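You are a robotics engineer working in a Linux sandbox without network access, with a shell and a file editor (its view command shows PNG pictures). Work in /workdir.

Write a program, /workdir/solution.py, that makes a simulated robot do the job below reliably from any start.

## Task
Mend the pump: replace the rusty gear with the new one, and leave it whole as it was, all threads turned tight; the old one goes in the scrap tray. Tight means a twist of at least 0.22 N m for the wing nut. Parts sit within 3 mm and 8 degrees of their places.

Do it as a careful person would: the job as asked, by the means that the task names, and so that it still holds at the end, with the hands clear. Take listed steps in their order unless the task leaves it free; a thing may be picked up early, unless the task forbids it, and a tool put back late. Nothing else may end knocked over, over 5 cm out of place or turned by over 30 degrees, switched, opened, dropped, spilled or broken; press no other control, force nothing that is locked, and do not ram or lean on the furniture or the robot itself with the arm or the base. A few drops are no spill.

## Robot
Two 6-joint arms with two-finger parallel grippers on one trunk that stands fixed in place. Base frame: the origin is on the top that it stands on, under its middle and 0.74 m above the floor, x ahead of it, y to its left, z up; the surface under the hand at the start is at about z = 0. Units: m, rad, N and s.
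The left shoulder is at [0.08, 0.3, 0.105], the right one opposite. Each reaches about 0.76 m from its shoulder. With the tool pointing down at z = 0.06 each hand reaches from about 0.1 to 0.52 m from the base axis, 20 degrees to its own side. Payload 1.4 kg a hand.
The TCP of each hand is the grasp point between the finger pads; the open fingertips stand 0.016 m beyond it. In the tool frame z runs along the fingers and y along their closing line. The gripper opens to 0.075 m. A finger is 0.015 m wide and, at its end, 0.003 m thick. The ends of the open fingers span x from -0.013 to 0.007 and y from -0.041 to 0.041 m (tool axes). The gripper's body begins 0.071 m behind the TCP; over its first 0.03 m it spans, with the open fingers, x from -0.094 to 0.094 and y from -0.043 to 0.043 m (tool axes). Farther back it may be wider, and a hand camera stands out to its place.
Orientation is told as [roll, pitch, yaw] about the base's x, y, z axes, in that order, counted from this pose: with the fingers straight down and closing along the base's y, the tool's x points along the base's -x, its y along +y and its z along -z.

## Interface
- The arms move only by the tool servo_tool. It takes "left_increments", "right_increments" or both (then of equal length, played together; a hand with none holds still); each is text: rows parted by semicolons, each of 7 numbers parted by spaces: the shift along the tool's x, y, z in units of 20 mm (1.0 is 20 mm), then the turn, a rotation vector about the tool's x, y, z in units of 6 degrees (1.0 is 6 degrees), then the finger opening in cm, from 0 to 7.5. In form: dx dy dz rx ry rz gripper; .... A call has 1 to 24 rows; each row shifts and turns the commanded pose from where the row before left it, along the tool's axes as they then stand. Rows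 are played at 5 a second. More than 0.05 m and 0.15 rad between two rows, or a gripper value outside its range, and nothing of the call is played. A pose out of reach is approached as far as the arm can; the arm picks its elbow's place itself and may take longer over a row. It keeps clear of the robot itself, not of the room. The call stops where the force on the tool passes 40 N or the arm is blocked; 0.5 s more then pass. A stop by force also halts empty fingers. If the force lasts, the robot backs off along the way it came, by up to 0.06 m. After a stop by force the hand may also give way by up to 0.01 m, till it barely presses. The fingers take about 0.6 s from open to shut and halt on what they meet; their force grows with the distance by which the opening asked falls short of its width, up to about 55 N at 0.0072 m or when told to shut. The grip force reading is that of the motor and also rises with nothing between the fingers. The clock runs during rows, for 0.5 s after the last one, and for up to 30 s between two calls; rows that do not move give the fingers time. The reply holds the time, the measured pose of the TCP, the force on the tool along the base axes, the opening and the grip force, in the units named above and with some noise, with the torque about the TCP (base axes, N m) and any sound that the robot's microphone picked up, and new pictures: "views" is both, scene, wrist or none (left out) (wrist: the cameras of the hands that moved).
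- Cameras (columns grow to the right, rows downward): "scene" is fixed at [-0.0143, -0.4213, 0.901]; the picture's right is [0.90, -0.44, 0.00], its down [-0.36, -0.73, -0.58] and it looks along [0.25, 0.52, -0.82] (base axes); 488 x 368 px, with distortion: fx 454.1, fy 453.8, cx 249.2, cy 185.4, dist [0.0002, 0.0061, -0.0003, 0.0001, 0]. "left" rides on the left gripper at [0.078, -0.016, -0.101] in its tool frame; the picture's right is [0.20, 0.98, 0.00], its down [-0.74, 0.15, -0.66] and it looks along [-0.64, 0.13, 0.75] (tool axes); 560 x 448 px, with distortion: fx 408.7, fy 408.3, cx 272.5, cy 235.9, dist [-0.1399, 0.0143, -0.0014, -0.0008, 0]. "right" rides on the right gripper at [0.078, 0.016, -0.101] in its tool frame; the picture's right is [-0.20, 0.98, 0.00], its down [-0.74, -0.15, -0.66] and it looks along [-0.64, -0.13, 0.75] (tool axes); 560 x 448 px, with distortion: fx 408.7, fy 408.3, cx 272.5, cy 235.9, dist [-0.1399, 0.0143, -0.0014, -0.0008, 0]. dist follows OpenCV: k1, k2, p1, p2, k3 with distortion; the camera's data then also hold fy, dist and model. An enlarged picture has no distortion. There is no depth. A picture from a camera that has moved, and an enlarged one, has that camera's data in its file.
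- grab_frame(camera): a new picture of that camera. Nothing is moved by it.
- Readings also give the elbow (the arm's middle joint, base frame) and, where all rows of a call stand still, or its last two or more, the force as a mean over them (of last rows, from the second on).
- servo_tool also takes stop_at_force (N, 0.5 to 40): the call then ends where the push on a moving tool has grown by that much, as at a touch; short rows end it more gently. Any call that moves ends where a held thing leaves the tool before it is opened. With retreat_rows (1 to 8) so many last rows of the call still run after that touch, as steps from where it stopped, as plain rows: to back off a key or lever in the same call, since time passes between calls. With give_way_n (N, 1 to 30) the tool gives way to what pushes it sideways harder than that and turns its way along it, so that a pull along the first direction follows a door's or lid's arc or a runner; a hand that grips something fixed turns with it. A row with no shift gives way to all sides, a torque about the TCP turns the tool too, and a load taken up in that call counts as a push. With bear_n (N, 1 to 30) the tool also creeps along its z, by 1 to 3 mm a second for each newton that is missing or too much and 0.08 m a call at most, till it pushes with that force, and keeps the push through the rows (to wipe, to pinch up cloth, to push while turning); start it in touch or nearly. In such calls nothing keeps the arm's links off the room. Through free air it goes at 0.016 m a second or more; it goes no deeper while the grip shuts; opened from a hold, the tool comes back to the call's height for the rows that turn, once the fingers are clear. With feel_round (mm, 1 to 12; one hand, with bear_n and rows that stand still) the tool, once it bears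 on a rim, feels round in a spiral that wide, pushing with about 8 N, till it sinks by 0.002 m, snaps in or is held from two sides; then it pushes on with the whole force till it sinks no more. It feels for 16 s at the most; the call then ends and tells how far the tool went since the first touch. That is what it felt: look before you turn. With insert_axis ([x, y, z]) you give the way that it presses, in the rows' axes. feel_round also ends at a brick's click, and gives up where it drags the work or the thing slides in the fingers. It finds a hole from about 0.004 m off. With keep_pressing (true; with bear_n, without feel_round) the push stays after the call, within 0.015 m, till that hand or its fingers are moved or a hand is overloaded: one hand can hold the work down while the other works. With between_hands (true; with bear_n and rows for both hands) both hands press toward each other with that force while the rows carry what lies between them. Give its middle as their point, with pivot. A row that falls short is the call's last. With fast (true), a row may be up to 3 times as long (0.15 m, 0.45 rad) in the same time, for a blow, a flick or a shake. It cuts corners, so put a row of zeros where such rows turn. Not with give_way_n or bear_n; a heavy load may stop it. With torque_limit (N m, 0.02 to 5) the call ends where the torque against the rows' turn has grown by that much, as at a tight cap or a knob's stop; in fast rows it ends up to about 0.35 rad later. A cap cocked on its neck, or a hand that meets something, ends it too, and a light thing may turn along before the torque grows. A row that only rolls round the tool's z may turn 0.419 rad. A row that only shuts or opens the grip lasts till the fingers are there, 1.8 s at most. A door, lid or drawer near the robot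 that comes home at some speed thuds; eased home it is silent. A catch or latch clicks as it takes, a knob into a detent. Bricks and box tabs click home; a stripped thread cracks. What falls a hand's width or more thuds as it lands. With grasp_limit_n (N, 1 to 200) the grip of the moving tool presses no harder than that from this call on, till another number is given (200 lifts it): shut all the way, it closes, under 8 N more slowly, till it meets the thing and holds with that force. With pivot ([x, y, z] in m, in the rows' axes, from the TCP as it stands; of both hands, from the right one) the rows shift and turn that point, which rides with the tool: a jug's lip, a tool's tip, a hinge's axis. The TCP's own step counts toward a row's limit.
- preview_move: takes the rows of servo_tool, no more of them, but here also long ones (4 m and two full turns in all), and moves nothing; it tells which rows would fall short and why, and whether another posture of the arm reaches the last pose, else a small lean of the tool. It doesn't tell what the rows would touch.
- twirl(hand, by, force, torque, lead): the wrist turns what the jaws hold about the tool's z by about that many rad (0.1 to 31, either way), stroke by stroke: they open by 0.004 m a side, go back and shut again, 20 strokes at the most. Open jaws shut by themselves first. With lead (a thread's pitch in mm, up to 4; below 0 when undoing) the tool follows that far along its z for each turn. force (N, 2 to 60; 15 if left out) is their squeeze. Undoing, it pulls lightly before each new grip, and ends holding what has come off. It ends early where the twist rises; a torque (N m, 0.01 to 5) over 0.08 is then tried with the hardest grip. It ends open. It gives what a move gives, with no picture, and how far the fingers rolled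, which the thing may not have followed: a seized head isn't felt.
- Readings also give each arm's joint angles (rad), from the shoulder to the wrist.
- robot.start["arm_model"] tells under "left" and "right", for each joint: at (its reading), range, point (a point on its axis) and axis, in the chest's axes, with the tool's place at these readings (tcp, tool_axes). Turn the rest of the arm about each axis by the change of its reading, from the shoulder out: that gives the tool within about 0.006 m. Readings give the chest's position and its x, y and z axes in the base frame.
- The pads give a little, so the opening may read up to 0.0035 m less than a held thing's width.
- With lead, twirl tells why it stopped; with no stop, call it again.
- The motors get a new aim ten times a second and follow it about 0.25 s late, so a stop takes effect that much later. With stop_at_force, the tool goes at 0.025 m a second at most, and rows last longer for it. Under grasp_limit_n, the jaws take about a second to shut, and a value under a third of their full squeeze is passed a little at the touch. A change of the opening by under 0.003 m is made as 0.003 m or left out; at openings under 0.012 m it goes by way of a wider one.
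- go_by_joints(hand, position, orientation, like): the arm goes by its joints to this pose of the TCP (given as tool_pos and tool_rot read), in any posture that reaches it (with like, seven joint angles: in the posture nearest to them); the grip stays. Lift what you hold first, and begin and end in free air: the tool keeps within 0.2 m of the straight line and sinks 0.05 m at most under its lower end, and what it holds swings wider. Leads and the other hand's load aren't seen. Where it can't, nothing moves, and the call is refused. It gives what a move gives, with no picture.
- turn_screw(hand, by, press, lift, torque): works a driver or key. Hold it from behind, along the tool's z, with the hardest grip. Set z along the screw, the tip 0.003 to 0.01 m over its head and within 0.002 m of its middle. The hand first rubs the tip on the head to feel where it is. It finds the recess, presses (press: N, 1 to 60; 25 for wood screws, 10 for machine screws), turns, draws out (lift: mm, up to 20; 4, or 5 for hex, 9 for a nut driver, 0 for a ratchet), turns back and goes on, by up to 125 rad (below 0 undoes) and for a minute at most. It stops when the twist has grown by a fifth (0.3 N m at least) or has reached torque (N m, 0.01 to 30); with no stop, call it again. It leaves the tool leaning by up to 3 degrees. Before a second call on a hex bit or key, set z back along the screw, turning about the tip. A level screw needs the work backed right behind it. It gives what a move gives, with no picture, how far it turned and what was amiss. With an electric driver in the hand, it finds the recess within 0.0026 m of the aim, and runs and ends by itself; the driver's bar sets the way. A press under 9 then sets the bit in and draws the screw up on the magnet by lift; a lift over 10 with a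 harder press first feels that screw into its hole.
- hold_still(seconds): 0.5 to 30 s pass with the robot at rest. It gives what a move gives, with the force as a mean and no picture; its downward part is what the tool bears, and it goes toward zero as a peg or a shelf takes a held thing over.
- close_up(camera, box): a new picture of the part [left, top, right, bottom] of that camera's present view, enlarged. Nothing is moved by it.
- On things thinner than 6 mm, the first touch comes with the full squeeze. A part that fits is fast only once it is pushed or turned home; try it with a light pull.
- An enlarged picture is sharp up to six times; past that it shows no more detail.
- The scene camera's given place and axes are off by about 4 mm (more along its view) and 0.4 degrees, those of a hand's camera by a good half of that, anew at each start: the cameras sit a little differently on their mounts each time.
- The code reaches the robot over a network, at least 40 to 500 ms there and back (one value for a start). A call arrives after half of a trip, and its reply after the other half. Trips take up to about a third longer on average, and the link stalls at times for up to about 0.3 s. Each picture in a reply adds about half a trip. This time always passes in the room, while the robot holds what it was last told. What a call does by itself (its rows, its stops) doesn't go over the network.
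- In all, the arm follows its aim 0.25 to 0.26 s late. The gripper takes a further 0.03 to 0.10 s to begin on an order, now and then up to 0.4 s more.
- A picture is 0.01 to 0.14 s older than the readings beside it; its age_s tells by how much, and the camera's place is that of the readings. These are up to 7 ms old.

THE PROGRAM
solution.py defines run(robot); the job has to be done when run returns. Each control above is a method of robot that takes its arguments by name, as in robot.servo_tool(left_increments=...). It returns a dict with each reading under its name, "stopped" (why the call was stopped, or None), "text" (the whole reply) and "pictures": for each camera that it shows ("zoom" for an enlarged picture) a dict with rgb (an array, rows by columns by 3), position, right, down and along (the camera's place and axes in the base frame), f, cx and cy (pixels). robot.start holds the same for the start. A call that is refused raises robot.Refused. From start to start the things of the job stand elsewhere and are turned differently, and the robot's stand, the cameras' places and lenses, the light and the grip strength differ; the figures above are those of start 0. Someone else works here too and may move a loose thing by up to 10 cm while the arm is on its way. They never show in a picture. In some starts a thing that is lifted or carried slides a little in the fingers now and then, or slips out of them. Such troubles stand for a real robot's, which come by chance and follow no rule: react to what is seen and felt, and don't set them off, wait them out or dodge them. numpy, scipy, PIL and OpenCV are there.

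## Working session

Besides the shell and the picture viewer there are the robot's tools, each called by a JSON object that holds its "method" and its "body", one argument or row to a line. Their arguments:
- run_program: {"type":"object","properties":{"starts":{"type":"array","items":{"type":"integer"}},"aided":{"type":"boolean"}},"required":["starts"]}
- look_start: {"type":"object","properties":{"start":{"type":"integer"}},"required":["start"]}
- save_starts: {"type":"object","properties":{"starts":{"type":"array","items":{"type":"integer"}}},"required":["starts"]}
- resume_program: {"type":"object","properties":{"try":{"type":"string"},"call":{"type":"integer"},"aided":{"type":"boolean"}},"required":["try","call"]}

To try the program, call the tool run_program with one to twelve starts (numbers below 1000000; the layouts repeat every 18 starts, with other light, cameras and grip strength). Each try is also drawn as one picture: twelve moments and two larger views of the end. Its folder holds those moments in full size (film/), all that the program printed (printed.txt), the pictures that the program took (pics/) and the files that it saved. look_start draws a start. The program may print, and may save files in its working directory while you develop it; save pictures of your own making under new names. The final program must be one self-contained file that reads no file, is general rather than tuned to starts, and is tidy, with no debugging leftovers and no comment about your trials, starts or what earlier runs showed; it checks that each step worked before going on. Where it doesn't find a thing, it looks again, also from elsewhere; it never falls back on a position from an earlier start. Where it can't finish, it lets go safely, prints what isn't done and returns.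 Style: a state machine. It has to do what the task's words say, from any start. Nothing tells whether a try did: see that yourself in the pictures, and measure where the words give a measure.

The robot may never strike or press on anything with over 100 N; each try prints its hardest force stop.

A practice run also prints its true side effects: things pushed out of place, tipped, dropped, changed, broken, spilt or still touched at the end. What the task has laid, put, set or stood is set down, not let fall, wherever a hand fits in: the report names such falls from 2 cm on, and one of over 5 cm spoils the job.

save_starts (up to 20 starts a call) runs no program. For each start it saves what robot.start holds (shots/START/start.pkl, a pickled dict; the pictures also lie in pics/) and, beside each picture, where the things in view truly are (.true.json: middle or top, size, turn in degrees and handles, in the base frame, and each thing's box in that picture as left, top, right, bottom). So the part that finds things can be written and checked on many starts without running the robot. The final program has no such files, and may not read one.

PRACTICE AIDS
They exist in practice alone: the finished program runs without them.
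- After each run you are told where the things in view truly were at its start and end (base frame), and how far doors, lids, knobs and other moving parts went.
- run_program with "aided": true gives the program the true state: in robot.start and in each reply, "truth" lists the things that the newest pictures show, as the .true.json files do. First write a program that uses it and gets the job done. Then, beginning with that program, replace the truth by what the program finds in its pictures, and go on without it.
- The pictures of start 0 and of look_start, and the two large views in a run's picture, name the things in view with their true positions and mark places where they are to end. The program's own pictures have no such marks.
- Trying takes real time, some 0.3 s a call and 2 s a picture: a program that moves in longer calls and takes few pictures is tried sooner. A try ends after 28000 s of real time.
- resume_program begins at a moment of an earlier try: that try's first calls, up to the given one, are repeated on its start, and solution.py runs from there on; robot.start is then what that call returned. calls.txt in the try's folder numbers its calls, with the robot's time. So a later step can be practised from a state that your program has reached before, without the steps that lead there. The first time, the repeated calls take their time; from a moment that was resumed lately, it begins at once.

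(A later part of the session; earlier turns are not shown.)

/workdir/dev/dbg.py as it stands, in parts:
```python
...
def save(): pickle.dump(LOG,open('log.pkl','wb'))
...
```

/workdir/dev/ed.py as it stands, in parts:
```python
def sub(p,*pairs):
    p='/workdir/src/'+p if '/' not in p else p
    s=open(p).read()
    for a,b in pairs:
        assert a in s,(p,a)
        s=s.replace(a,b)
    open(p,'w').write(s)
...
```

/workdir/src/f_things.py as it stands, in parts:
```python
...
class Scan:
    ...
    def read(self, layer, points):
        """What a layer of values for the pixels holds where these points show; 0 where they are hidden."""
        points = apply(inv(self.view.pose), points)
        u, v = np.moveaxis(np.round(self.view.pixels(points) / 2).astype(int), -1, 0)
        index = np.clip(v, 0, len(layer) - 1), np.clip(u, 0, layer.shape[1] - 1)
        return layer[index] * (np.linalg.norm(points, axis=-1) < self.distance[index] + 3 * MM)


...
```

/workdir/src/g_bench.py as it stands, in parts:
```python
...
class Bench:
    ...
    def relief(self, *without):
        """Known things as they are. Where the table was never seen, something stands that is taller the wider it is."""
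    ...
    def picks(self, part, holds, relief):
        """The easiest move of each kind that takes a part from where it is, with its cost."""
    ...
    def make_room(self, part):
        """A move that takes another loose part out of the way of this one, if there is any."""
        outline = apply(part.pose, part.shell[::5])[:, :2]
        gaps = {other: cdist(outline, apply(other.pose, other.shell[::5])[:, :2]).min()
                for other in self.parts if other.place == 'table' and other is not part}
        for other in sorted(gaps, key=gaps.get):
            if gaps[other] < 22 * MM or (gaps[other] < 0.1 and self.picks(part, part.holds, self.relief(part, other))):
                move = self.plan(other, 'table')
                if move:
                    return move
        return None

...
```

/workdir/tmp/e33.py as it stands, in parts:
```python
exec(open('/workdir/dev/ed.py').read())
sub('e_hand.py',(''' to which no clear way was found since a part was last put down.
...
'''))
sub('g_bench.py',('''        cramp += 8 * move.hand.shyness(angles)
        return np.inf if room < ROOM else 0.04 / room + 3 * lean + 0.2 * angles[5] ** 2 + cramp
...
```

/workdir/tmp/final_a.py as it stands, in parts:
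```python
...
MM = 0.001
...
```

```bash
cd /workdir && cat tmp/p19.py; echo ------; cat tmp/p20.py; echo -----; cat tmp/p18.py; diff <(cat src/[a-y]_*.py) tmp/final_a.py
```

```text
exec(open('/workdir/tmp/pl.py').read().split("if __name__")[0])
seed=int(sys.argv[1]); T=float(sys.argv[2]); rng=np.random.default_rng(seed); t0=time.time(); n=0; hist=collections.Counter()
while time.time()-t0<T:
    k=int(rng.integers(18)); B,tt=layout(k); B.new.pose=B.new.standing(np.eye(3))@np.eye(4) if False else B.new.pose
    for p in B.stack[::-1]:
        m=B.plan(p,'table'); p.pose,p.place=m.goal,'table'; p.visited.append(m.goal[:3,3])
    B.old.place='tray'; B.old.pose=shifted(B.tray.pose,UP*.004)
    for p in [B.new]+B.stack:
        for rep in range(3 if p in (B.plate,B.cover) else 1):
            home=p.pose; rel=B.relief(p); p.place='table'
            for _ in range(200):
                c=(home if rng.random()<.5 else B.pump.pose)[:2,3]+rng.normal(size=2)*.09
                rest=p.rests[rng.integers(len(p.rests))] if rng.random()<.4 else p.rests[0]
                pose=flat(*c,0,rng.uniform(0,7))@rest
                if rel.bare[cells(apply(pose,p.shell))].min()>4*MM: break
            p.pose=pose; steps=[]; t=time.time(); p.visited=p.visited[:1]
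            for s in range(8):
                m=B.plan(p,'pump')
                if m is None:
                    m2=B.make_room(p)
                    if m2: m2.part.pose=m2.goal; steps.append('room'); continue
                    sh=B.plan_shove(p)
                    if not sh: steps.append('NONE'); break
                    p.pose=shifted(p.pose,sh[2]*.8); steps.append('push')
                    if sh[1][2,3]>.04 and not sh[3]: p.pose=p.resting(nudged(p.pose,np.r_[0,0,0,np.cross(UP,unit(sh[2]))*np.pi/2],p.pose[:3,3]*(1,1,0))); steps[-1]='tip'
                    continue
                if m.place=='pump': steps.append('ok'); break
                p.pose=p.resting(m.goal); p.visited.append(p.pose[:3,3]*(1,1,0)); steps.append('%s%s%.0f/%.1f'%(m.hand.side[0],show(m.goal),yaw_of(m.goal)/DEG,m.cost))
            hist[p.name,len(steps) if steps[-1]=='ok' else 'X']+=1
            if len(steps)>4 or steps[-1]!='ok' or time.time()-t>50: print(k,p.name,show(pose),'T%.0f y%.0f'%(tilt_of(pose)/DEG,yaw_of(pose)/DEG),steps,'%.0fs'%(time.time()-t),flush=True)
            p.pose=home
        p.pose,p.place=B.seat(p),'pump'
print(sorted(hist.items(),key=str))
------
exec(open('/workdir/tmp/p18.py').read().split("if __name__=='__main__':\n  for yaw")[0])
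for r in (3,4,5):
  B=state(74); B.plate.pose,B.plate.place=B.seat(B.plate),'pump'; p=B.cover; p.pose=flat(.22,.47,0,.5)@p.rests[r]
  for k in range(4):
    t=time.time(); m=B.plan(p,'pump')
    print(r,m and (m.hand.side,m.place,p.holds.index(m.hold),show(m.goal),p.rest_at(m.goal),round(m.cost,1)),'%.1fs'%(time.time()-t),flush=True)
    if not m:
        s=B.plan_shove(p); print('  shove',show(p.pose),p.pose[:3,2],s and (s[0].side,show(s[1]),s[2],s[3]),'%.1fs'%(time.time()-t)); break
    if m.place=='pump': break
    p.pose=p.resting(m.goal); p.visited.append(p.pose[:3,3]*(1,1,0))
-----
exec(open('/workdir/tmp/pl.py').read().split("if __name__")[0])
def state(yaw):
    B,tt=layout(0)
    B.old.place='tray'; B.old.pose=flat(.374,-.165,.004); B.new.place='pump'; B.new.pose=B.seat(B.new)
    for p,(x,y,a) in zip(B.stack,[(116,519,yaw),(216,458,45),(248,419,0),(149,78,0),(232,326,152),(155,18,-89)]):
        p.pose=flat(x*MM,y*MM,0,a*DEG); p.place='table'
    return B
if __name__=='__main__':
  for yaw in (-106,74):
    B=state(yaw); p=B.plate; print('pump yaw',yaw_of(B.pump.pose)/DEG,show(B.pump.pose))
    for k in range(5):
        t=time.time(); m=B.plan(p,'pump')
        print(yaw,m and (m.hand.side,m.place,p.holds.index(m.hold),show(m.goal),round(yaw_of(m.goal)/DEG),round(heading(m.goal@m.grip)/DEG),round(m.cost,1)),'%.1fs'%(time.time()-t),flush=True)
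        if not m or m.place=='pump': break
        p.pose=m.goal
        if hasattr(p,'visited'): p.visited.append(m.goal[:3,3])
1072c1072
<     pushed, since it was last moved. visited: the places on the table where it was put down.
---
>     pushed, since it was last moved.
1084c1084
<         self.place, self.foiled, self.barred, self.visited = 'pump', [], [], []
---
>         self.place, self.foiled, self.barred = 'pump', [], []
1305,1306d1304
<     DEAD_END = 9
< 
1455,1475c1453,1455
<     def sequels(self, move, relief):
<         """Moves, each with its cost, that may follow one to the table: those that right the part, or else fit it.
< 
<         None if the part can be fitted with the grip that it is put down with, or however it is turned.
<         """
<         part, seat = move.part, self.seat(move.part)
<         if part.rest_at(move.rest):
<             moves = [Move(part, hand, hold, grip)
<                      for _, hold, grip in part.grips(move.rest, part.holds[1:5]) for hand in self.hands]
<             return [(cost, other)
<                     for other in moves if other.allows(move.rest) for cost, _ in other.rightings(move.rest)]
<         fits = move.hold is part.holds[0] and self.strain(move, seat, 'pump', relief) < np.inf
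<         if fits or part.round or part.spins:
<             return None
<         moves = [Move(part, hand, hold, grip)
<                  for _, hold, grip in list(part.grips(seat, part.holds[:1]))[::2] for hand in self.hands]
<         return [(0, other) for other in moves if self.strain(other, seat, 'pump', relief) < np.inf]
< 
<     def strain_to_go_on(self, sequels, pose, relief):
<         """How awkward it is to take a part from this pose with the best of these sequels."""
<         return min([self.DEAD_END] + [cost + self.strain(move, pose, 'table', relief) for cost, move in sequels])
---
>     def strain_to_right(self, moves, pose, relief):
>         """How awkward it is to take a part, lying so, with the best of these moves that right it."""
>         return min([9] + [cost + self.strain(move, pose, 'table', relief) for cost, move in moves])
1490,1491d1469
<         for place in part.visited:
<             costs += 1.5 * (np.linalg.norm(points - place, axis=1) < 50 * MM)
1516,1517c1494,1499
<         part, move.goal, move.cost, found = move.part, None, np.inf, 0
<         sequels = self.sequels(move, relief) if move.place == 'table' else None
---
>         part, move.goal, move.cost, found, sequels = move.part, None, np.inf, 0, []
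>         if move.place == 'table' and part.rest_at(move.rest):
>             moves = [Move(part, hand, hold, grip)
>                      for _, hold, grip in part.grips(move.rest, part.holds[1:5]) for hand in self.hands]
>             sequels = [(cost, other)
>                        for other in moves if other.allows(move.rest) for cost, _ in other.rightings(move.rest)]
1522,1523c1504,1505
<             if sequels is not None:
<                 costs = [cost + (cost < move.cost and self.strain_to_go_on(sequels, pose, relief))
---
>             if sequels:
>                 costs = [cost + (cost < move.cost and self.strain_to_right(sequels, pose, relief))
1528c1510
<             if found > (5 if move.cost < self.DEAD_END or part.rest_at(move.rest) else 20):
---
>             if found > 5:
1565,1570d1546
<     def futile(self, move):
<         """Whether a move only takes a part from where it was put down to another place from which it can't go on."""
<         part = move.part
<         was_put = any(norm((part.pose[:3, 3] - place)[:2]) < 20 * MM for place in part.visited[-1:])
<         return was_put and move.cost > self.DEAD_END and part.rest_at(move.rest) == part.rest_at(part.pose)
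< 
1585,1586c1561
<                     if move.place == place or not self.futile(move):
<                         best, least = move, cost + move.cost
---
>                     best, least = move, cost + move.cost
2284d2258
<         part.visited += [part.pose[:3, 3] * (1, 1, 0)] * (part.place == 'table')
```

```bash
cd /workdir && export OMP_NUM_THREADS=1 && nproc && python3 - <<'E'
exec(open('/workdir/dev/ed.py').read())
sub('g_bench.py',("""        for other in sorted(gaps, key=gaps.get):
            if gaps[other] < 22 * MM or (gaps[other] < 0.1 and self.picks(part, part.holds, self.relief(part, other))):
""","""
        def ways(*without):
            return len(self.picks(part, part.holds, self.relief(part, *without)))

        for other in sorted(gaps, key=gaps.get):
            if gaps[other] < 22 * MM or (gaps[other] < 0.1 and ways(other) > ways()):
"""))
E
cat tmp/pl.py | head -40; awk 'length>120' src/*.py; python3 tmp/unused.py
(python3 tmp/p19.py 11 240 > tmp/o1.txt 2>&1 &) ; (python3 tmp/p19.py 12 240 > tmp/o2.txt 2>&1 &) ; timeout 200 python3 tmp/p20.py; timeout 100 python3 tmp/p18.py
```

```text
1
exec(open('/workdir/dev/dv.py').read())
class Fake:
    def __init__(s,start): s.start=start
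def show(T): return '(%.0f %.0f %.0f)'%tuple(T[:3,3]*1e3)
def layout(k):
    """bench from truth; free map from boxes"""
    S=pickle.load(open(f'shots/{k}/start.pkl','rb')); tt={}
    for f in glob.glob(f'shots/{k}/pics/*.true.json'):
        for t in json.load(open(f))['things']: tt[t['name']]=t
    hands=[Hand(Fake(S),s) for s in ('right','left')]; B=Bench(hands)
    for h in hands: h.errors[:]=0
    c=tt['pump cover']; B.pump.pose=flat(*c['centre'][:2],0,c['yaw']*DEG)
    for p in B.parts: p.pose=B.seat(p)
    G={0:(.066,-.141),1:(.252,.019),2:(.305,-.041),3:(.186,.187),4:(.161,.139),5:(.172,.055),6:(.435,.035),7:(.163,.101),8:(.22,.186),9:(.348,.054),10:(.175,.214),11:(.202,-.006),12:(.37,-.225),13:(.429,.023),14:(.297,-.082),15:(.093,.064),16:(.105,.079),17:(.385,-.01)}[k]
    B.new.pose=flat(*G,0,.3)
    if k==2:
        B.new.pose=flat(*G,0,GY)@B.new.rests[1]
    t=tt['scrap tray']; B.tray.pose=flat(*t['centre'][:2],0,t['yaw']*DEG)
    t=tt['pump leaflet']; B.leaflet.pose=flat(*t['centre'][:2],0,t['yaw']*DEG)
    others=[([solid(box(-t['size'][0]*500,t['size'][0]*500,-t['size'][1]*500,t['size'][1]*500),0,10,BLACK)],flat(*t['centre'][:2],0,t['yaw']*DEG)) for n,t in tt.items() if n in('pump leaflet','gear block','wiper roll')]
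    others+=[([solid(box(-35,35,-100,100),0,10,BLACK)],flat(.06,y,0)) for y in (-.3,.3)]
    B.free=(heights_of(others)==0)&(GRID[...,0]>-.06)&(abs(GRID[...,1])<.6)
    return B,tt
GY=-21*DEG
if __name__=='__main__':
  for k in [int(a) for a in sys.argv[1:]] or range(18):
    B,tt=layout(k); out=[]; t0=time.time()
    for part,place in [(p,'table') for p in B.stack[::-1]]+[(B.old,'tray'),(B.new,'pump')]+[(p,'pump') for p in B.stack]:
        for n in range(4):
            m=B.plan(part,place)
            if m is None: out.append('!!!%s NONE'%part.name); break
            T=part.pose@m.grip; T2=m.goal@m.grip; ch=m.hand.chain
            out.append('%s%s:%s l%.0f h%.0f>%.0f%s'%(part.name.split()[0][:3],'' if m.place==place else '*',m.hand.side[0].upper(),np.arctan2(m.grip[0,2]*m.grip[1,1]-m.grip[1,2]*m.grip[0,1],-m.grip[2,2])/DEG,wrap(heading(T)-ch.bearing(T[:3,3]))/DEG,wrap(heading(T2)-ch.bearing(T2[:3,3]))/DEG,show(m.goal) if m.place=='table' else ''))
            part.pose,part.place=m.goal,m.place
            if m.place==place: break
    print(k,'%.0fs'%(time.time()-t0),' | '.join(o for o in out if len(sys.argv)>1 or '*' in o or '!' in o or o[:3] in('rus','new')),flush=True)
never loaded ['_', '__len__']
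model_at {'pose'}
2343 [(120, 0), (125, 0), (130, 0), (135, 0), (140, 0)]
3 ('left', 'table', 7, '(211 472 28)', 3, np.float64(9.4)) 0.6s
3 None 0.6s
  shove (211 472 28) [-0.7894  0.6139  0.    ] ('left', '(223 466 55)', array([-0.0346,  0.02  ,  0.    ]), False) 2.2s
4 ('left', 'table', 8, '(189 488 28)', 4, np.float64(9.4)) 0.7s
4 None 0.4s
  shove (189 488 28) [ 0.7894 -0.6139  0.    ] ('left', '(223 467 55)', array([-0.0346,  0.02  ,  0.    ]), False) 2.1s
5 ('left', 'table', 3, '(167 503 75)', 1, np.float64(7.4)) 14.5s
5 ('left', 'table', 3, '(219 500 8)', 0, np.float64(4.8)) 0.7s
5 ('left', 'pump', 0, '(240 120 63)', 0, np.float64(1.6)) 0.2s
pump yaw -90.0 (240 120 0)
-106 ('left', 'table', 0, '(120 540 0)', 1, -179, np.float64(2.0)) 0.3s
-106 ('left', 'pump', 0, '(240 120 55)', -90, -90, np.float64(2.8)) 0.1s
pump yaw -90.0 (240 120 0)
74 ('left', 'pump', 0, '(240 120 55)', -90, -90, np.float64(2.8)) 0.1s
```

```bash
cd /workdir && sleep 250; cat tmp/o1.txt tmp/o2.txt
```

```text
10 new gear (439 172 65) T180 y168 ['l(280 460 65)-127/6.6', 'l(296 482 31)179/7.4', 'l(210 512 17)68/4.2', 'l(260 520 0)31/3.4', 'ok'] 20s
4 new gear (39 89 0) T0 y95 ['NONE'] 23s
4 wing nut (-14 82 0) T0 y17 ['NONE'] 12s
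[(('cover', 1), 13), (('cover', 2), 6), (('cover', 3), 11), (('new gear', 'X'), 1), (('new gear', 1), 4), (('new gear', 2), 1), (('new gear', 3), 2), (('new gear', 4), 1), (('new gear', 5), 1), (('washer', 1), 16), (('washer', 2), 4), (('wear plate', 1), 25), (('wear plate', 2), 5), (('wing nut', 'X'), 1), (('wing nut', 1), 8), (('wing nut', 2), 8), (('wing nut', 3), 3)]
17 wing nut (369 88 8) T90 y-103 ['push', 'push', 'r(143 -10 8)-16/4.9', 'r(199 -38 1)22/3.0', 'ok'] 5s
6 new gear (466 57 65) T180 y-137 ['r(180 -60 65)-170/8.3', 'l(235 166 31)21/7.7', 'l(228 405 17)82/3.8', 'l(280 440 0)-20/4.8', 'ok'] 17s
7 new gear (36 84 0) T0 y173 ['NONE'] 22s
4 new gear (466 70 0) T0 y-119 ['NONE'] 14s
[(('cover', 1), 11), (('cover', 2), 6), (('cover', 3), 8), (('cover', 4), 2), (('new gear', 'X'), 2), (('new gear', 1), 5), (('new gear', 2), 1), (('new gear', 5), 1), (('washer', 1), 14), (('washer', 2), 1), (('washer', 3), 2), (('washer', 4), 1), (('wear plate', 1), 23), (('wear plate', 2), 4), (('wing nut', 1), 7), (('wing nut', 2), 5), (('wing nut', 3), 3), (('wing nut', 4), 2), (('wing nut', 5), 1)]
```

```bash
cd /workdir && export OMP_NUM_THREADS=1 && cp -r src src_bak11 && cat src/[a-y]_*.py > solution.py && python3 -m py_compile solution.py && cp solution.py tmp/final_b.py && timeout 400 python3 tmp/pl.py 0 4 6 10 13 17 2>&1 | cut -c1-400
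```

```text
0 11s win:L l0 h-37>0(140 60 0) | win:L l0 h-57>105(280 300 0) | was:L l0 h-7>35(160 -0 0) | was:L l0 h3>35(260 400 0) | cov:L l0 h-45>0(220 460 0) | wea:L l0 h-45>-35(120 500 0) | rus:R l16 h24>0 | new:L l-10 h106>-96 | wea:L l0 h-35>-45 | cov:L l0 h0>-45 | was:L l0 h35>0 | was:L l0 h35>0 | win:L l0 h105>90 | win:L l0 h0>90
4 6s win:L l0 h-56>0(240 80 0) | win:L l0 h-76>0(340 320 0) | was:L l0 h4>0(180 80 0) | was:L l0 h-1>0(280 320 0) | cov:L l0 h-65>0(360 400 0) | wea:L l0 h-65>0(140 -20 0) | rus:L l25 h-63>0 | new:L l0 h0>-12 | wea:L l0 h0>-65 | cov:L l0 h0>-65 | was:L l0 h0>0 | was:L l0 h0>0 | win:L l0 h0>90 | win:L l0 h0>90
6 7s win:L l0 h-44>0(220 20 0) | win:L l0 h-59>0(360 220 0) | was:L l6 h1>-35(240 80 0) | was:L l0 h1>0(300 240 0) | cov:L l3 h-51>0(140 60 0) | wea:L l0 h-51>0(320 320 0) | rus:R l16 h39>0 | new:L l12 h-38>-49 | wea:L l0 h0>-51 | cov:L l3 h0>-51 | was:L l0 h0>0 | was:L l6 h-35>0 | win:L l0 h0>90 | win:L l0 h0>90
10 6s win:L l0 h-56>0(240 80 0) | win:L l0 h-76>0(340 320 0) | was:L l0 h4>-35(220 140 0) | was:L l0 h-1>0(280 320 0) | cov:L l0 h-65>0(160 100 0) | wea:L l0 h-65>0(360 400 0) | rus:L l16 h-63>0 | new:L l6 h-6>-69 | wea:L l0 h0>-65 | cov:L l0 h0>-65 | was:L l0 h0>0 | was:L l0 h-20>0 | win:L l0 h0>90 | win:L l0 h0>90
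13 6s win:L l0 h-83>-70(200 80 0) | win:L l0 h78>0(360 200 0) | was:L l6 h7>0(180 20 0) | was:L l0 h63>70(300 180 0) | cov:L l0 h88>0(320 280 0) | wea:L l0 h88>0(280 380 0) | rus:L l12 h-90>0 | new:L l12 h24>-93 | wea:L l0 h0>88 | cov:L l0 h0>88 | was:L l0 h40>-72 | was:L l6 h0>0 | win:L l0 h0>90 | win:L l0 h-70>90
17 5s win:L l0 h-38>0(180 20 0) | win:L l0 h-54>0(300 220 0) | was:L l0 h-68>0(160 80 0) | was:L l0 h6>0(360 200 0) | cov:L l0 h-45>0(340 280 0) | wea:L l0 h-45>0(280 380 0) | rus:R l16 h33>0 | new:L l12 h1>-50 | wea:L l0 h0>-45 | cov:L l0 h0>-45 | was:L l0 h0>0 | was:L l0 h0>-72 | win:L l0 h0>90 | win:L l0 h0>90
```

{"method": "run_program", "body": {
  "starts": [424,425,426,427,428,429,430,431,432,433,434,435]
}}

```text
start 424: the program ran to its end; ended at 1194 s after 447 calls; force stops 0; side effects: none; picture: runs/036_start424/film.png
truly, at the start (base frame, m): drive gear middle [0.34, 0.185, 0.058], turned -90.0 degrees; new gear middle [0.175, 0.214, 0.033], turned 41.0 degrees; wear plate middle [0.34, 0.17, 0.059], turned -90.0 degrees; pump cover middle [0.34, 0.17, 0.077], turned -90.0 degrees; thick washer middle [0.34, 0.232, 0.089], turned -90.0 degrees; thick washer middle [0.34, 0.108, 0.089], turned -90.0 degrees; wing nut middle [0.34, 0.232, 0.104], turned -90.0 degrees; wing nut middle [0.34, 0.108, 0.104], turned -90.0 degrees; scrap top [0.383, -0.095, 0.004], turned -96.0 degrees; scrap tray middle [0.383, -0.095, 0.018], turned -96.0 degrees; pump leaflet middle [0.613, 0.163, 0.133], turned -96.0 degrees; gear block middle [0.26, -0.095, 0.013], turned -90.0 degrees; wiper roll middle [0.64, 0.67, 0.095], turned -90.0 degrees
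truly, at the end (base frame, m): drive gear middle [0.34, 0.185, 0.058], turned -90.0 degrees; wear plate middle [0.34, 0.17, 0.059], turned -90.0 degrees; pump cover middle [0.34, 0.17, 0.077], turned -90.0 degrees; thick washer middle [0.34, 0.232, 0.089], turned -91.0 degrees; thick washer middle [0.34, 0.108, 0.089], turned 143.0 degrees; wing nut middle [0.34, 0.232, 0.104], turned 42.0 degrees; wing nut middle [0.34, 0.108, 0.104], turned 22.0 degrees; rusty gear middle [0.385, -0.072, 0.037], turned -31.0 degrees; gear block middle [0.26, -0.095, 0.013], turned -90.0 degrees; scrap tray middle [0.383, -0.095, 0.018], turned -96.0 degrees
The pump is mended, and the rusty gear is in the scrap tray.

start 425: the program ran to its end; ended at 1198 s after 505 calls; force stops 0; side effects: none; picture: runs/036_start425/film.png
truly, at the start (base frame, m): new gear middle [0.202, -0.006, 0.033], turned 131.0 degrees; wear plate middle [0.34, 0.07, 0.059], turned -90.0 degrees; pump cover middle [0.34, 0.07, 0.077], turned -90.0 degrees; thick washer middle [0.34, 0.132, 0.089], turned -90.0 degrees; thick washer middle [0.34, 0.008, 0.089], turned -90.0 degrees; wing nut middle [0.34, 0.132, 0.104], turned -90.0 degrees; wing nut middle [0.34, 0.008, 0.104], turned -90.0 degrees; scrap top [0.379, -0.235, 0.004], turned -100.0 degrees; scrap tray middle [0.379, -0.235, 0.018], turned -100.0 degrees; gear block middle [0.26, -0.195, 0.013], turned -90.0 degrees; pump leaflet middle [0.568, -0.015, 0.133], turned -90.0 degrees; wiper roll middle [0.64, 0.57, 0.095], turned -90.0 degrees
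truly, at the end (base frame, m): drive gear middle [0.34, 0.085, 0.058], turned -90.0 degrees; wear plate middle [0.34, 0.07, 0.059], turned -90.0 degrees; pump cover middle [0.34, 0.07, 0.077], turned -90.0 degrees; thick washer middle [0.339, 0.008, 0.089], turned -2.0 degrees; wing nut middle [0.34, 0.132, 0.104], turned 24.0 degrees; wing nut middle [0.34, 0.008, 0.104], turned -172.0 degrees; rusty gear middle [0.376, -0.235, 0.037], turned -151.0 degrees; scrap top [0.379, -0.235, 0.004], turned -100.0 degrees; gear block middle [0.26, -0.195, 0.013], turned -90.0 degrees; scrap tray middle [0.379, -0.235, 0.018], turned -100.0 degrees
The pump is mended, and the rusty gear is in the scrap tray.

start 426: the program ran to its end; ended at 1336 s after 544 calls; force stops 0; side effects: none; picture: runs/036_start426/film.png
truly, at the start (base frame, m): drive gear middle [0.34, 0.035, 0.058], turned -90.0 degrees; new gear middle [0.37, -0.225, 0.033], turned 119.0 degrees; wear plate middle [0.34, 0.02, 0.059], turned -90.0 degrees; pump cover middle [0.34, 0.02, 0.077], turned -90.0 degrees; thick washer middle [0.34, 0.082, 0.089], turned -90.0 degrees; thick washer middle [0.34, -0.042, 0.089], turned -90.0 degrees; wing nut middle [0.34, 0.082, 0.104], turned -90.0 degrees; wing nut middle [0.34, -0.042, 0.104], turned -90.0 degrees; scrap top [0.165, 0.014, 0.004], turned 122.0 degrees; gear block middle [0.26, -0.245, 0.013], turned -90.0 degrees; pump leaflet middle [0.55, 0.137, 0.133], turned -82.0 degrees; wiper roll middle [0.64, 0.52, 0.095], turned -90.0 degrees; scrap tray middle [0.165, 0.014, 0.018], turned 122.0 degrees
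truly, at the end (base frame, m): drive gear middle [0.34, 0.035, 0.058], turned -90.0 degrees; wear plate middle [0.34, 0.02, 0.059], turned -90.0 degrees; pump cover middle [0.34, 0.02, 0.077], turned -90.0 degrees; thick washer middle [0.34, 0.082, 0.089], turned -142.0 degrees; thick washer middle [0.34, -0.043, 0.089], turned -65.0 degrees; wing nut middle [0.34, 0.082, 0.104], turned 18.0 degrees; wing nut middle [0.34, -0.042, 0.104], turned -82.0 degrees; rusty gear middle [0.165, 0.015, 0.037], turned -52.0 degrees; scrap top [0.165, 0.014, 0.004], turned 122.0 degrees; gear block middle [0.26, -0.245, 0.013], turned -90.0 degrees; scrap tray middle [0.165, 0.014, 0.018], turned 122.0 degrees; pump leaflet middle [0.55, 0.137, 0.133], turned -82.0 degrees
wear plate: it slipped out of the fingers
wing nut: the wing nut is not where it was
cover: it slipped out of the fingers
The pump is mended, and the rusty gear is in the scrap tray.

start 427: the program ran to its end; ended at 1295 s after 495 calls; force stops 0; side effects: none; picture: runs/036_start427/film.png
truly, at the start (base frame, m): drive gear middle [0.336, 0.067, 0.058], turned -135.0 degrees; new gear middle [0.429, 0.023, 0.033], turned -29.0 degrees; wear plate middle [0.325, 0.057, 0.059], turned -135.0 degrees; pump cover middle [0.325, 0.057, 0.077], turned -135.0 degrees; thick washer middle [0.369, 0.1, 0.089], turned -135.0 degrees; thick washer middle [0.281, 0.013, 0.089], turned -135.0 degrees; wing nut middle [0.369, 0.1, 0.104], turned -135.0 degrees; wing nut middle [0.281, 0.013, 0.104], turned -135.0 degrees; scrap top [0.256, -0.12, 0.004], turned -4.0 degrees; scrap tray middle [0.256, -0.12, 0.018], turned -4.0 degrees; pump leaflet middle [0.534, -0.145, 0.133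], turned -135.0 degrees; gear block middle [0.081, -0.074, 0.013], turned -135.0 degrees
truly, at the end (base frame, m): drive gear middle [0.336, 0.068, 0.058], turned -135.0 degrees; wear plate middle [0.325, 0.057, 0.059], turned -135.0 degrees; pump cover middle [0.325, 0.057, 0.077], turned -135.0 degrees; thick washer middle [0.369, 0.1, 0.089], turned 80.0 degrees; thick washer middle [0.282, 0.012, 0.089], turned -136.0 degrees; wing nut middle [0.369, 0.1, 0.104], turned 23.0 degrees; wing nut middle [0.281, 0.013, 0.104], turned 3.0 degrees; rusty gear middle [0.255, -0.12, 0.037], turned -48.0 degrees; scrap top [0.256, -0.12, 0.004], turned -4.0 degrees; scrap tray middle [0.256, -0.12, 0.018], turned -4.0 degrees; gear block middle [0.081, -0.074, 0.013], turned -135.0 degrees; pump leaflet middle [0.534, -0.145, 0.133], turned -135.0 degrees
wear plate: it slipped out of the fingers
washer: the washer is not where it was
wing nut: the wing nut is not where it was
The pump is mended, and the rusty gear is in the scrap tray.

start 428: the program ran to its end; ended at 1327 s after 529 calls; force stops 0; side effects: none; picture: runs/036_start428/film.png
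truly, at the start (base frame, m): drive gear middle [0.29, 0.085, 0.058], turned -90.0 degrees; new gear middle [0.297, -0.082, 0.033], turned 160.0 degrees; wear plate middle [0.29, 0.07, 0.059], turned -90.0 degrees; pump cover middle [0.29, 0.07, 0.077], turned -90.0 degrees; thick washer middle [0.29, 0.132, 0.089], turned -90.0 degrees; thick washer middle [0.29, 0.008, 0.089], turned -90.0 degrees; wing nut middle [0.29, 0.132, 0.104], turned -90.0 degrees; wing nut middle [0.29, 0.008, 0.104], turned -90.0 degrees; scrap top [0.353, -0.206, 0.004], turned -92.0 degrees; pump leaflet middle [0.482, 0.18, 0.133], turned -88.0 degrees; scrap tray middle [0.353, -0.206, 0.018], turned -92.0 degrees; gear block middle [0.21, -0.195, 0.013], turned -90.0 degrees; wiper roll middle [0.59, 0.57, 0.095], turned -90.0 degrees
truly, at the end (base frame, m): drive gear middle [0.29, 0.085, 0.058], turned -90.0 degrees; wear plate middle [0.29, 0.07, 0.059], turned -90.0 degrees; pump cover middle [0.29, 0.07, 0.077], turned -90.0 degrees; thick washer middle [0.29, 0.132, 0.089], turned -81.0 degrees; thick washer middle [0.291, 0.008, 0.089], turned -125.0 degrees; wing nut middle [0.29, 0.132, 0.104], turned 21.0 degrees; wing nut middle [0.29, 0.008, 0.104], turned 3.0 degrees; rusty gear middle [0.345, -0.212, 0.037], turned -144.0 degrees; scrap top [0.354, -0.206, 0.004], turned -92.0 degrees; gear block middle [0.21, -0.195, 0.013], turned -90.0 degrees; scrap tray middle [0.354, -0.206, 0.018], turned -92.0 degrees; pump leaflet middle [0.482, 0.18, 0.133], turned -88.0 degrees
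new gear: the new gear is not where it was
new gear: the hand has no clear way
new gear: it is not seen between the fingers
The pump is mended, and the rusty gear is in the scrap tray.

start 429: the program ran to its end; ended at 1200 s after 470 calls; force stops 0; side effects: none; picture: runs/036_start429/film.png
truly, at the start (base frame, m): drive gear middle [0.34, 0.135, 0.058], turned -90.0 degrees; new gear middle [0.093, 0.064, 0.033], turned 132.0 degrees; wear plate middle [0.34, 0.12, 0.059], turned -90.0 degrees; pump cover middle [0.34, 0.12, 0.077], turned -90.0 degrees; thick washer middle [0.34, 0.182, 0.089], turned -90.0 degrees; thick washer middle [0.34, 0.058, 0.089], turned -90.0 degrees; wing nut middle [0.34, 0.182, 0.104], turned -90.0 degrees; wing nut middle [0.34, 0.058, 0.104], turned -90.0 degrees; scrap top [0.441, -0.138, 0.004], turned -111.0 degrees; pump leaflet middle [0.558, 0.209, 0.133], turned -103.0 degrees; scrap tray middle [0.441, -0.138, 0.018], turned -111.0 degrees; gear block middle [0.26, -0.145, 0.013], turned -90.0 degrees; wiper roll middle [0.64, 0.62, 0.095], turned -90.0 degrees
truly, at the end (base frame, m): drive gear middle [0.34, 0.135, 0.058], turned -90.0 degrees; wear plate middle [0.34, 0.12, 0.059], turned -90.0 degrees; pump cover middle [0.34, 0.12, 0.077], turned -90.0 degrees; thick washer middle [0.34, 0.182, 0.089], turned -97.0 degrees; thick washer middle [0.34, 0.058, 0.089], turned -96.0 degrees; wing nut middle [0.34, 0.182, 0.104], turned 35.0 degrees; wing nut middle [0.34, 0.058, 0.104], turned 17.0 degrees; rusty gear middle [0.441, -0.14, 0.037], turned -139.0 degrees; scrap top [0.442, -0.137, 0.004], turned -111.0 degrees; gear block middle [0.26, -0.145, 0.013], turned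 -90.0 degrees; scrap tray middle [0.442, -0.137, 0.018], turned -111.0 degrees; pump leaflet middle [0.558, 0.209, 0.133], turned -103.0 degrees
wing nut: it is not seen between the fingers
wing nut: the wing nut is not where it was
The pump is mended, and the rusty gear is in the scrap tray.

start 430: the program ran to its end; ended at 1534 s after 629 calls; force stops 0; side effects: none; picture: runs/036_start430/film.png
truly, at the start (base frame, m): drive gear middle [0.34, 0.135, 0.058], turned -90.0 degrees; new gear middle [0.105, 0.079, 0.033], turned 86.0 degrees; wear plate middle [0.34, 0.12, 0.059], turned -90.0 degrees; pump cover middle [0.34, 0.12, 0.077], turned -90.0 degrees; thick washer middle [0.34, 0.182, 0.089], turned -90.0 degrees; thick washer middle [0.34, 0.058, 0.089], turned -90.0 degrees; wing nut middle [0.34, 0.182, 0.104], turned -90.0 degrees; wing nut middle [0.34, 0.058, 0.104], turned -90.0 degrees; scrap top [0.438, -0.13, 0.004], turned -79.0 degrees; pump leaflet middle [0.543, 0.232, 0.133], turned -97.0 degrees; scrap tray middle [0.438, -0.13, 0.018], turned -79.0 degrees; gear block middle [0.26, -0.145, 0.013], turned -90.0 degrees; wiper roll middle [0.64, 0.62, 0.095], turned -90.0 degrees
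truly, at the end (base frame, m): drive gear middle [0.34, 0.135, 0.058], turned -91.0 degrees; wear plate middle [0.34, 0.12, 0.059], turned -90.0 degrees; pump cover middle [0.34, 0.12, 0.077], turned -90.0 degrees; thick washer middle [0.34, 0.182, 0.089], turned 168.0 degrees; thick washer middle [0.34, 0.058, 0.089], turned -84.0 degrees; wing nut middle [0.34, 0.182, 0.104], turned 42.0 degrees; wing nut middle [0.34, 0.058, 0.104], turned 16.0 degrees; rusty gear middle [0.436, -0.132, 0.037], turned -139.0 degrees; scrap top [0.44, -0.129, 0.004], turned -79.0 degrees; pump leaflet middle [0.543, 0.232, 0.133], turned -97.0 degrees; scrap tray middle [0.44, -0.129, 0.018], turned -79.0 degrees
new gear: the new gear is not where it was
new gear: it had to be pushed
The pump is mended, and the rusty gear is in the scrap tray.

start 431: the program ran to its end; ended at 1382 s after 469 calls; force stops 0; side effects: none; picture: runs/036_start431/film.png
truly, at the start (base frame, m): drive gear middle [0.29, 0.085, 0.058], turned -90.0 degrees; new gear middle [0.385, -0.01, 0.033], turned 82.0 degrees; wear plate middle [0.29, 0.07, 0.059], turned -90.0 degrees; pump cover middle [0.29, 0.07, 0.077], turned -90.0 degrees; thick washer middle [0.29, 0.132, 0.089], turned -90.0 degrees; thick washer middle [0.29, 0.008, 0.089], turned -90.0 degrees; wing nut middle [0.29, 0.132, 0.104], turned -90.0 degrees; wing nut middle [0.29, 0.008, 0.104], turned -90.0 degrees; scrap top [0.344, -0.18, 0.004], turned -111.0 degrees; scrap tray middle [0.344, -0.18, 0.018], turned -111.0 degrees; gear block middle [0.21, -0.195, 0.013], turned -90.0 degrees; pump leaflet middle [0.586, -0.018, 0.133], turned -92.0 degrees; wiper roll middle [0.59, 0.57, 0.095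], turned -90.0 degrees
truly, at the end (base frame, m): drive gear middle [0.29, 0.085, 0.058], turned -90.0 degrees; wear plate middle [0.29, 0.07, 0.059], turned -90.0 degrees; pump cover middle [0.29, 0.07, 0.077], turned -90.0 degrees; thick washer middle [0.29, 0.132, 0.089], turned -82.0 degrees; thick washer middle [0.29, 0.008, 0.089], turned -89.0 degrees; wing nut middle [0.29, 0.132, 0.104], turned 27.0 degrees; wing nut middle [0.29, 0.008, 0.104], turned 5.0 degrees; rusty gear middle [0.346, -0.185, 0.037], turned -4.0 degrees; scrap top [0.344, -0.18, 0.004], turned -111.0 degrees; gear block middle [0.21, -0.195, 0.013], turned -90.0 degrees; scrap tray middle [0.344, -0.18, 0.018], turned -111.0 degrees; wiper roll middle [0.59, 0.57, 0.095], turned -90.0 degrees
washer: the washer is not where it was
The pump is mended, and the rusty gear is in the scrap tray.

start 432: the program ran to its end; ended at 1252 s after 482 calls; force stops 0; side effects: none; picture: runs/036_start432/film.png
truly, at the start (base frame, m): drive gear middle [0.24, 0.135, 0.058], turned -90.0 degrees; new gear middle [0.066, -0.141, 0.033], turned -76.0 degrees; wear plate middle [0.24, 0.12, 0.059], turned -90.0 degrees; pump cover middle [0.24, 0.12, 0.077], turned -90.0 degrees; thick washer middle [0.24, 0.182, 0.089], turned -90.0 degrees; thick washer middle [0.24, 0.058, 0.089], turned -90.0 degrees; wing nut middle [0.24, 0.182, 0.104], turned -90.0 degrees; wing nut middle [0.24, 0.058, 0.104], turned -90.0 degrees; scrap top [0.377, -0.161, 0.004], turned -117.0 degrees; pump leaflet middle [0.447, 0.208, 0.133], turned -81.0 degrees; scrap tray middle [0.377, -0.161, 0.018], turned -117.0 degrees; gear block middle [0.16, -0.145, 0.013], turned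 -90.0 degrees; wiper roll middle [0.54, 0.62, 0.095], turned -90.0 degrees
truly, at the end (base frame, m): drive gear middle [0.24, 0.135, 0.058], turned -90.0 degrees; wear plate middle [0.24, 0.12, 0.059], turned -90.0 degrees; pump cover middle [0.24, 0.12, 0.077], turned -90.0 degrees; thick washer middle [0.24, 0.182, 0.089], turned -81.0 degrees; thick washer middle [0.239, 0.058, 0.089], turned 165.0 degrees; wing nut middle [0.24, 0.182, 0.104], turned -161.0 degrees; wing nut middle [0.24, 0.058, 0.104], turned -15.0 degrees; rusty gear middle [0.386, -0.16, 0.037], turned -141.0 degrees; scrap top [0.379, -0.16, 0.004], turned -117.0 degrees; gear block middle [0.16, -0.145, 0.013], turned -90.0 degrees; pump leaflet middle [0.447, 0.208, 0.133], turned -81.0 degrees; scrap tray middle [0.379, -0.16, 0.018], turned -117.0 degrees; wiper roll middle [0.54, 0.62, 0.095], turned -90.0 degrees
new gear: the hand has no clear way
wing nut: the wing nut is not where it was
The pump is mended, and the rusty gear is in the scrap tray.

start 433: the program ran to its end; ended at 1116 s after 476 calls; force stops 0; side effects: none; picture: runs/036_start433/film.png
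truly, at the start (base frame, m): drive gear middle [0.34, 0.135, 0.058], turned -90.0 degrees; new gear middle [0.252, 0.019, 0.033], turned 174.0 degrees; wear plate middle [0.34, 0.12, 0.059], turned -90.0 degrees; pump cover middle [0.34, 0.12, 0.077], turned -90.0 degrees; thick washer middle [0.34, 0.182, 0.089], turned -90.0 degrees; thick washer middle [0.34, 0.058, 0.089], turned -90.0 degrees; wing nut middle [0.34, 0.182, 0.104], turned -90.0 degrees; wing nut middle [0.34, 0.058, 0.104], turned -90.0 degrees; scrap top [0.41, -0.156, 0.004], turned -93.0 degrees; scrap tray middle [0.41, -0.156, 0.018], turned -93.0 degrees; gear block middle [0.26, -0.145, 0.013], turned -90.0 degrees; pump leaflet middle [0.64, 0.008, 0.133], turned -88.0 degrees; wiper roll middle [0.64, 0.62, 0.095], turned -90.0 degrees
truly, at the end (base frame, m): drive gear middle [0.34, 0.135, 0.058], turned -90.0 degrees; wear plate middle [0.34, 0.12, 0.059], turned -90.0 degrees; pump cover middle [0.34, 0.12, 0.077], turned -90.0 degrees; thick washer middle [0.34, 0.182, 0.089], turned -80.0 degrees; thick washer middle [0.339, 0.058, 0.089], turned -166.0 degrees; wing nut middle [0.34, 0.182, 0.104], turned 34.0 degrees; wing nut middle [0.34, 0.058, 0.104], turned 22.0 degrees; gear block middle [0.26, -0.145, 0.013], turned -90.0 degrees; scrap tray middle [0.411, -0.156, 0.018], turned -93.0 degrees
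The pump is mended, and the rusty gear is in the scrap tray.

start 434: the program ran to its end; ended at 1270 s after 499 calls; force stops 0; side effects: none; picture: runs/036_start434/film.png
truly, at the start (base frame, m): drive gear middle [0.34, 0.235, 0.058], turned -90.0 degrees; new gear middle [0.305, -0.041, 0.017], turned 69.0 degrees; wear plate middle [0.34, 0.22, 0.059], turned -90.0 degrees; pump cover middle [0.34, 0.22, 0.077], turned -90.0 degrees; thick washer middle [0.34, 0.282, 0.089], turned -90.0 degrees; thick washer middle [0.34, 0.158, 0.089], turned -90.0 degrees; wing nut middle [0.34, 0.282, 0.104], turned -90.0 degrees; wing nut middle [0.34, 0.158, 0.104], turned -90.0 degrees; scrap top [0.393, -0.015, 0.004], turned -77.0 degrees; pump leaflet middle [0.594, 0.219, 0.133], turned -85.0 degrees; scrap tray middle [0.393, -0.015, 0.018], turned -77.0 degrees; gear block middle [0.224, -0.052, 0.013], turned -101.0 degrees
truly, at the end (base frame, m): drive gear middle [0.34, 0.235, 0.058], turned -90.0 degrees; wear plate middle [0.34, 0.22, 0.059], turned -90.0 degrees; pump cover middle [0.34, 0.22, 0.077], turned -90.0 degrees; thick washer middle [0.34, 0.282, 0.089], turned -95.0 degrees; thick washer middle [0.339, 0.158, 0.089], turned -66.0 degrees; wing nut middle [0.34, 0.282, 0.104], turned 58.0 degrees; wing nut middle [0.34, 0.158, 0.104], turned 31.0 degrees; rusty gear middle [0.387, 0.009, 0.037], turned -22.0 degrees; scrap top [0.393, -0.015, 0.004], turned -77.0 degrees; gear block middle [0.224, -0.052, 0.013], turned -101.0 degrees; pump leaflet middle [0.594, 0.219, 0.133], turned -85.0 degrees; scrap tray middle [0.393, -0.015, 0.018], turned -77.0 degrees
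The pump is mended, and the rusty gear is in the scrap tray.

start 435: the program ran to its end; ended at 1103 s after 465 calls; force stops 0; side effects: none; picture: runs/036_start435/film.png
truly, at the start (base frame, m): new gear middle [0.186, 0.187, 0.033], turned 130.0 degrees; wear plate middle [0.34, 0.12, 0.059], turned -90.0 degrees; pump cover middle [0.34, 0.12, 0.077], turned -90.0 degrees; wing nut middle [0.34, 0.182, 0.104], turned -90.0 degrees; wing nut middle [0.34, 0.058, 0.104], turned -90.0 degrees; scrap top [0.421, -0.149, 0.004], turned -63.0 degrees; pump leaflet middle [0.552, 0.201, 0.133], turned -100.0 degrees; scrap tray middle [0.421, -0.149, 0.018], turned -63.0 degrees; gear block middle [0.26, -0.145, 0.013], turned -90.0 degrees; wiper roll middle [0.64, 0.62, 0.095], turned -90.0 degrees
truly, at the end (base frame, m): drive gear middle [0.34, 0.135, 0.058], turned -90.0 degrees; wear plate middle [0.34, 0.12, 0.059], turned -90.0 degrees; pump cover middle [0.34, 0.12, 0.077], turned -90.0 degrees; thick washer middle [0.34, 0.182, 0.089], turned -69.0 degrees; thick washer middle [0.34, 0.058, 0.089], turned -101.0 degrees; wing nut middle [0.34, 0.182, 0.104], turned 40.0 degrees; wing nut middle [0.34, 0.058, 0.104], turned 15.0 degrees; rusty gear middle [0.426, -0.146, 0.037], turned -138.0 degrees; scrap top [0.422, -0.149, 0.004], turned -63.0 degrees; gear block middle [0.26, -0.145, 0.013], turned -90.0 degrees; scrap tray middle [0.422, -0.149, 0.018], turned -63.0 degrees; pump leaflet middle [0.552, 0.201, 0.133], turned -100.0 degrees
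The pump is mended, and the rusty gear is in the scrap tray.
```

View /workdir/runs/036_start433/film.png

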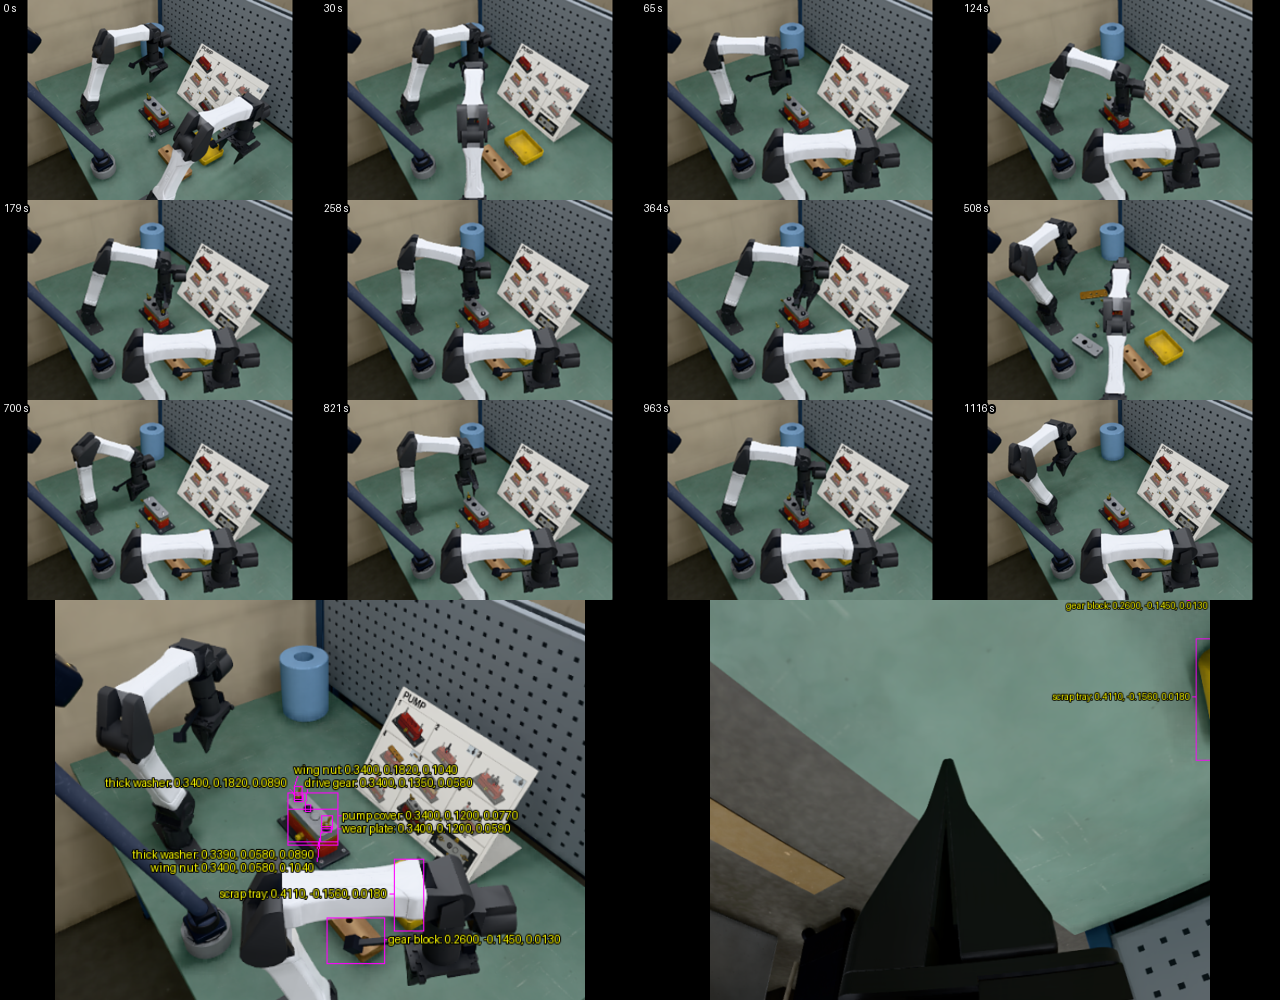

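```bash
cd /workdir && ls runs/036_start433 runs/036_start433/film; ls runs/036_start433/pics | tail -8; ls runs/036_start425/pics | tail -8; tail -5 runs/036_start433/calls.txt | cut -c1-200
```

```text
runs/036_start433:
calls.txt
film
film.png
pics
printed.txt
solution.py

runs/036_start433/film:
00_0s.png
01_30s.png
02_65s.png
03_124s.png
04_179s.png
05_258s.png
06_364s.png
07_508s.png
08_700s.png
09_821s.png
10_963s.png
11_1116s.png
482_left.json
482_left.png
485_left.json
485_left.png
490_left.json
490_left.png
529_left.json
529_left.png
507_right.json
507_right.png
513_right.json
513_right.png
519_right.json
519_right.png
557_right.json
557_right.png
472 1106.2 s servo_tool
473 1107.6 s servo_tool
474 1108.8 s servo_tool
475 1110.2 s servo_tool
476 1116.3 s servo_tool
```

```bash
cd /workdir && ls runs/036_start433/pics/*right.png | tail -8; python3 - <<'E'
import glob
from PIL import Image, ImageDraw
fs=sorted(glob.glob('runs/036_start433/pics/*right.png'))[-4:]
fs+=sorted(glob.glob('runs/036_start425/pics/*.png'))[-5:-1]
fs+=sorted(glob.glob('runs/035_start420/pics/*.png'))[-5:-1]
W=Image.new('RGB',(4*420,3*336))
for i,f in enumerate(fs):
    im=Image.open(f).convert('RGB').resize((420,336)); ImageDraw.Draw(im).text((4,4),f[5:],fill=(255,255,0)); W.paste(im,(i%4*420,i//4*336))
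W.save('tmp/ends036.png')
E
```

```text
runs/036_start433/pics/014_right.png
runs/036_start433/pics/015_right.png
runs/036_start433/pics/227_right.png
runs/036_start433/pics/232_right.png
runs/036_start433/pics/236_right.png
runs/036_start433/pics/238_right.png
runs/036_start433/pics/239_right.png
runs/036_start433/pics/245_right.png
```

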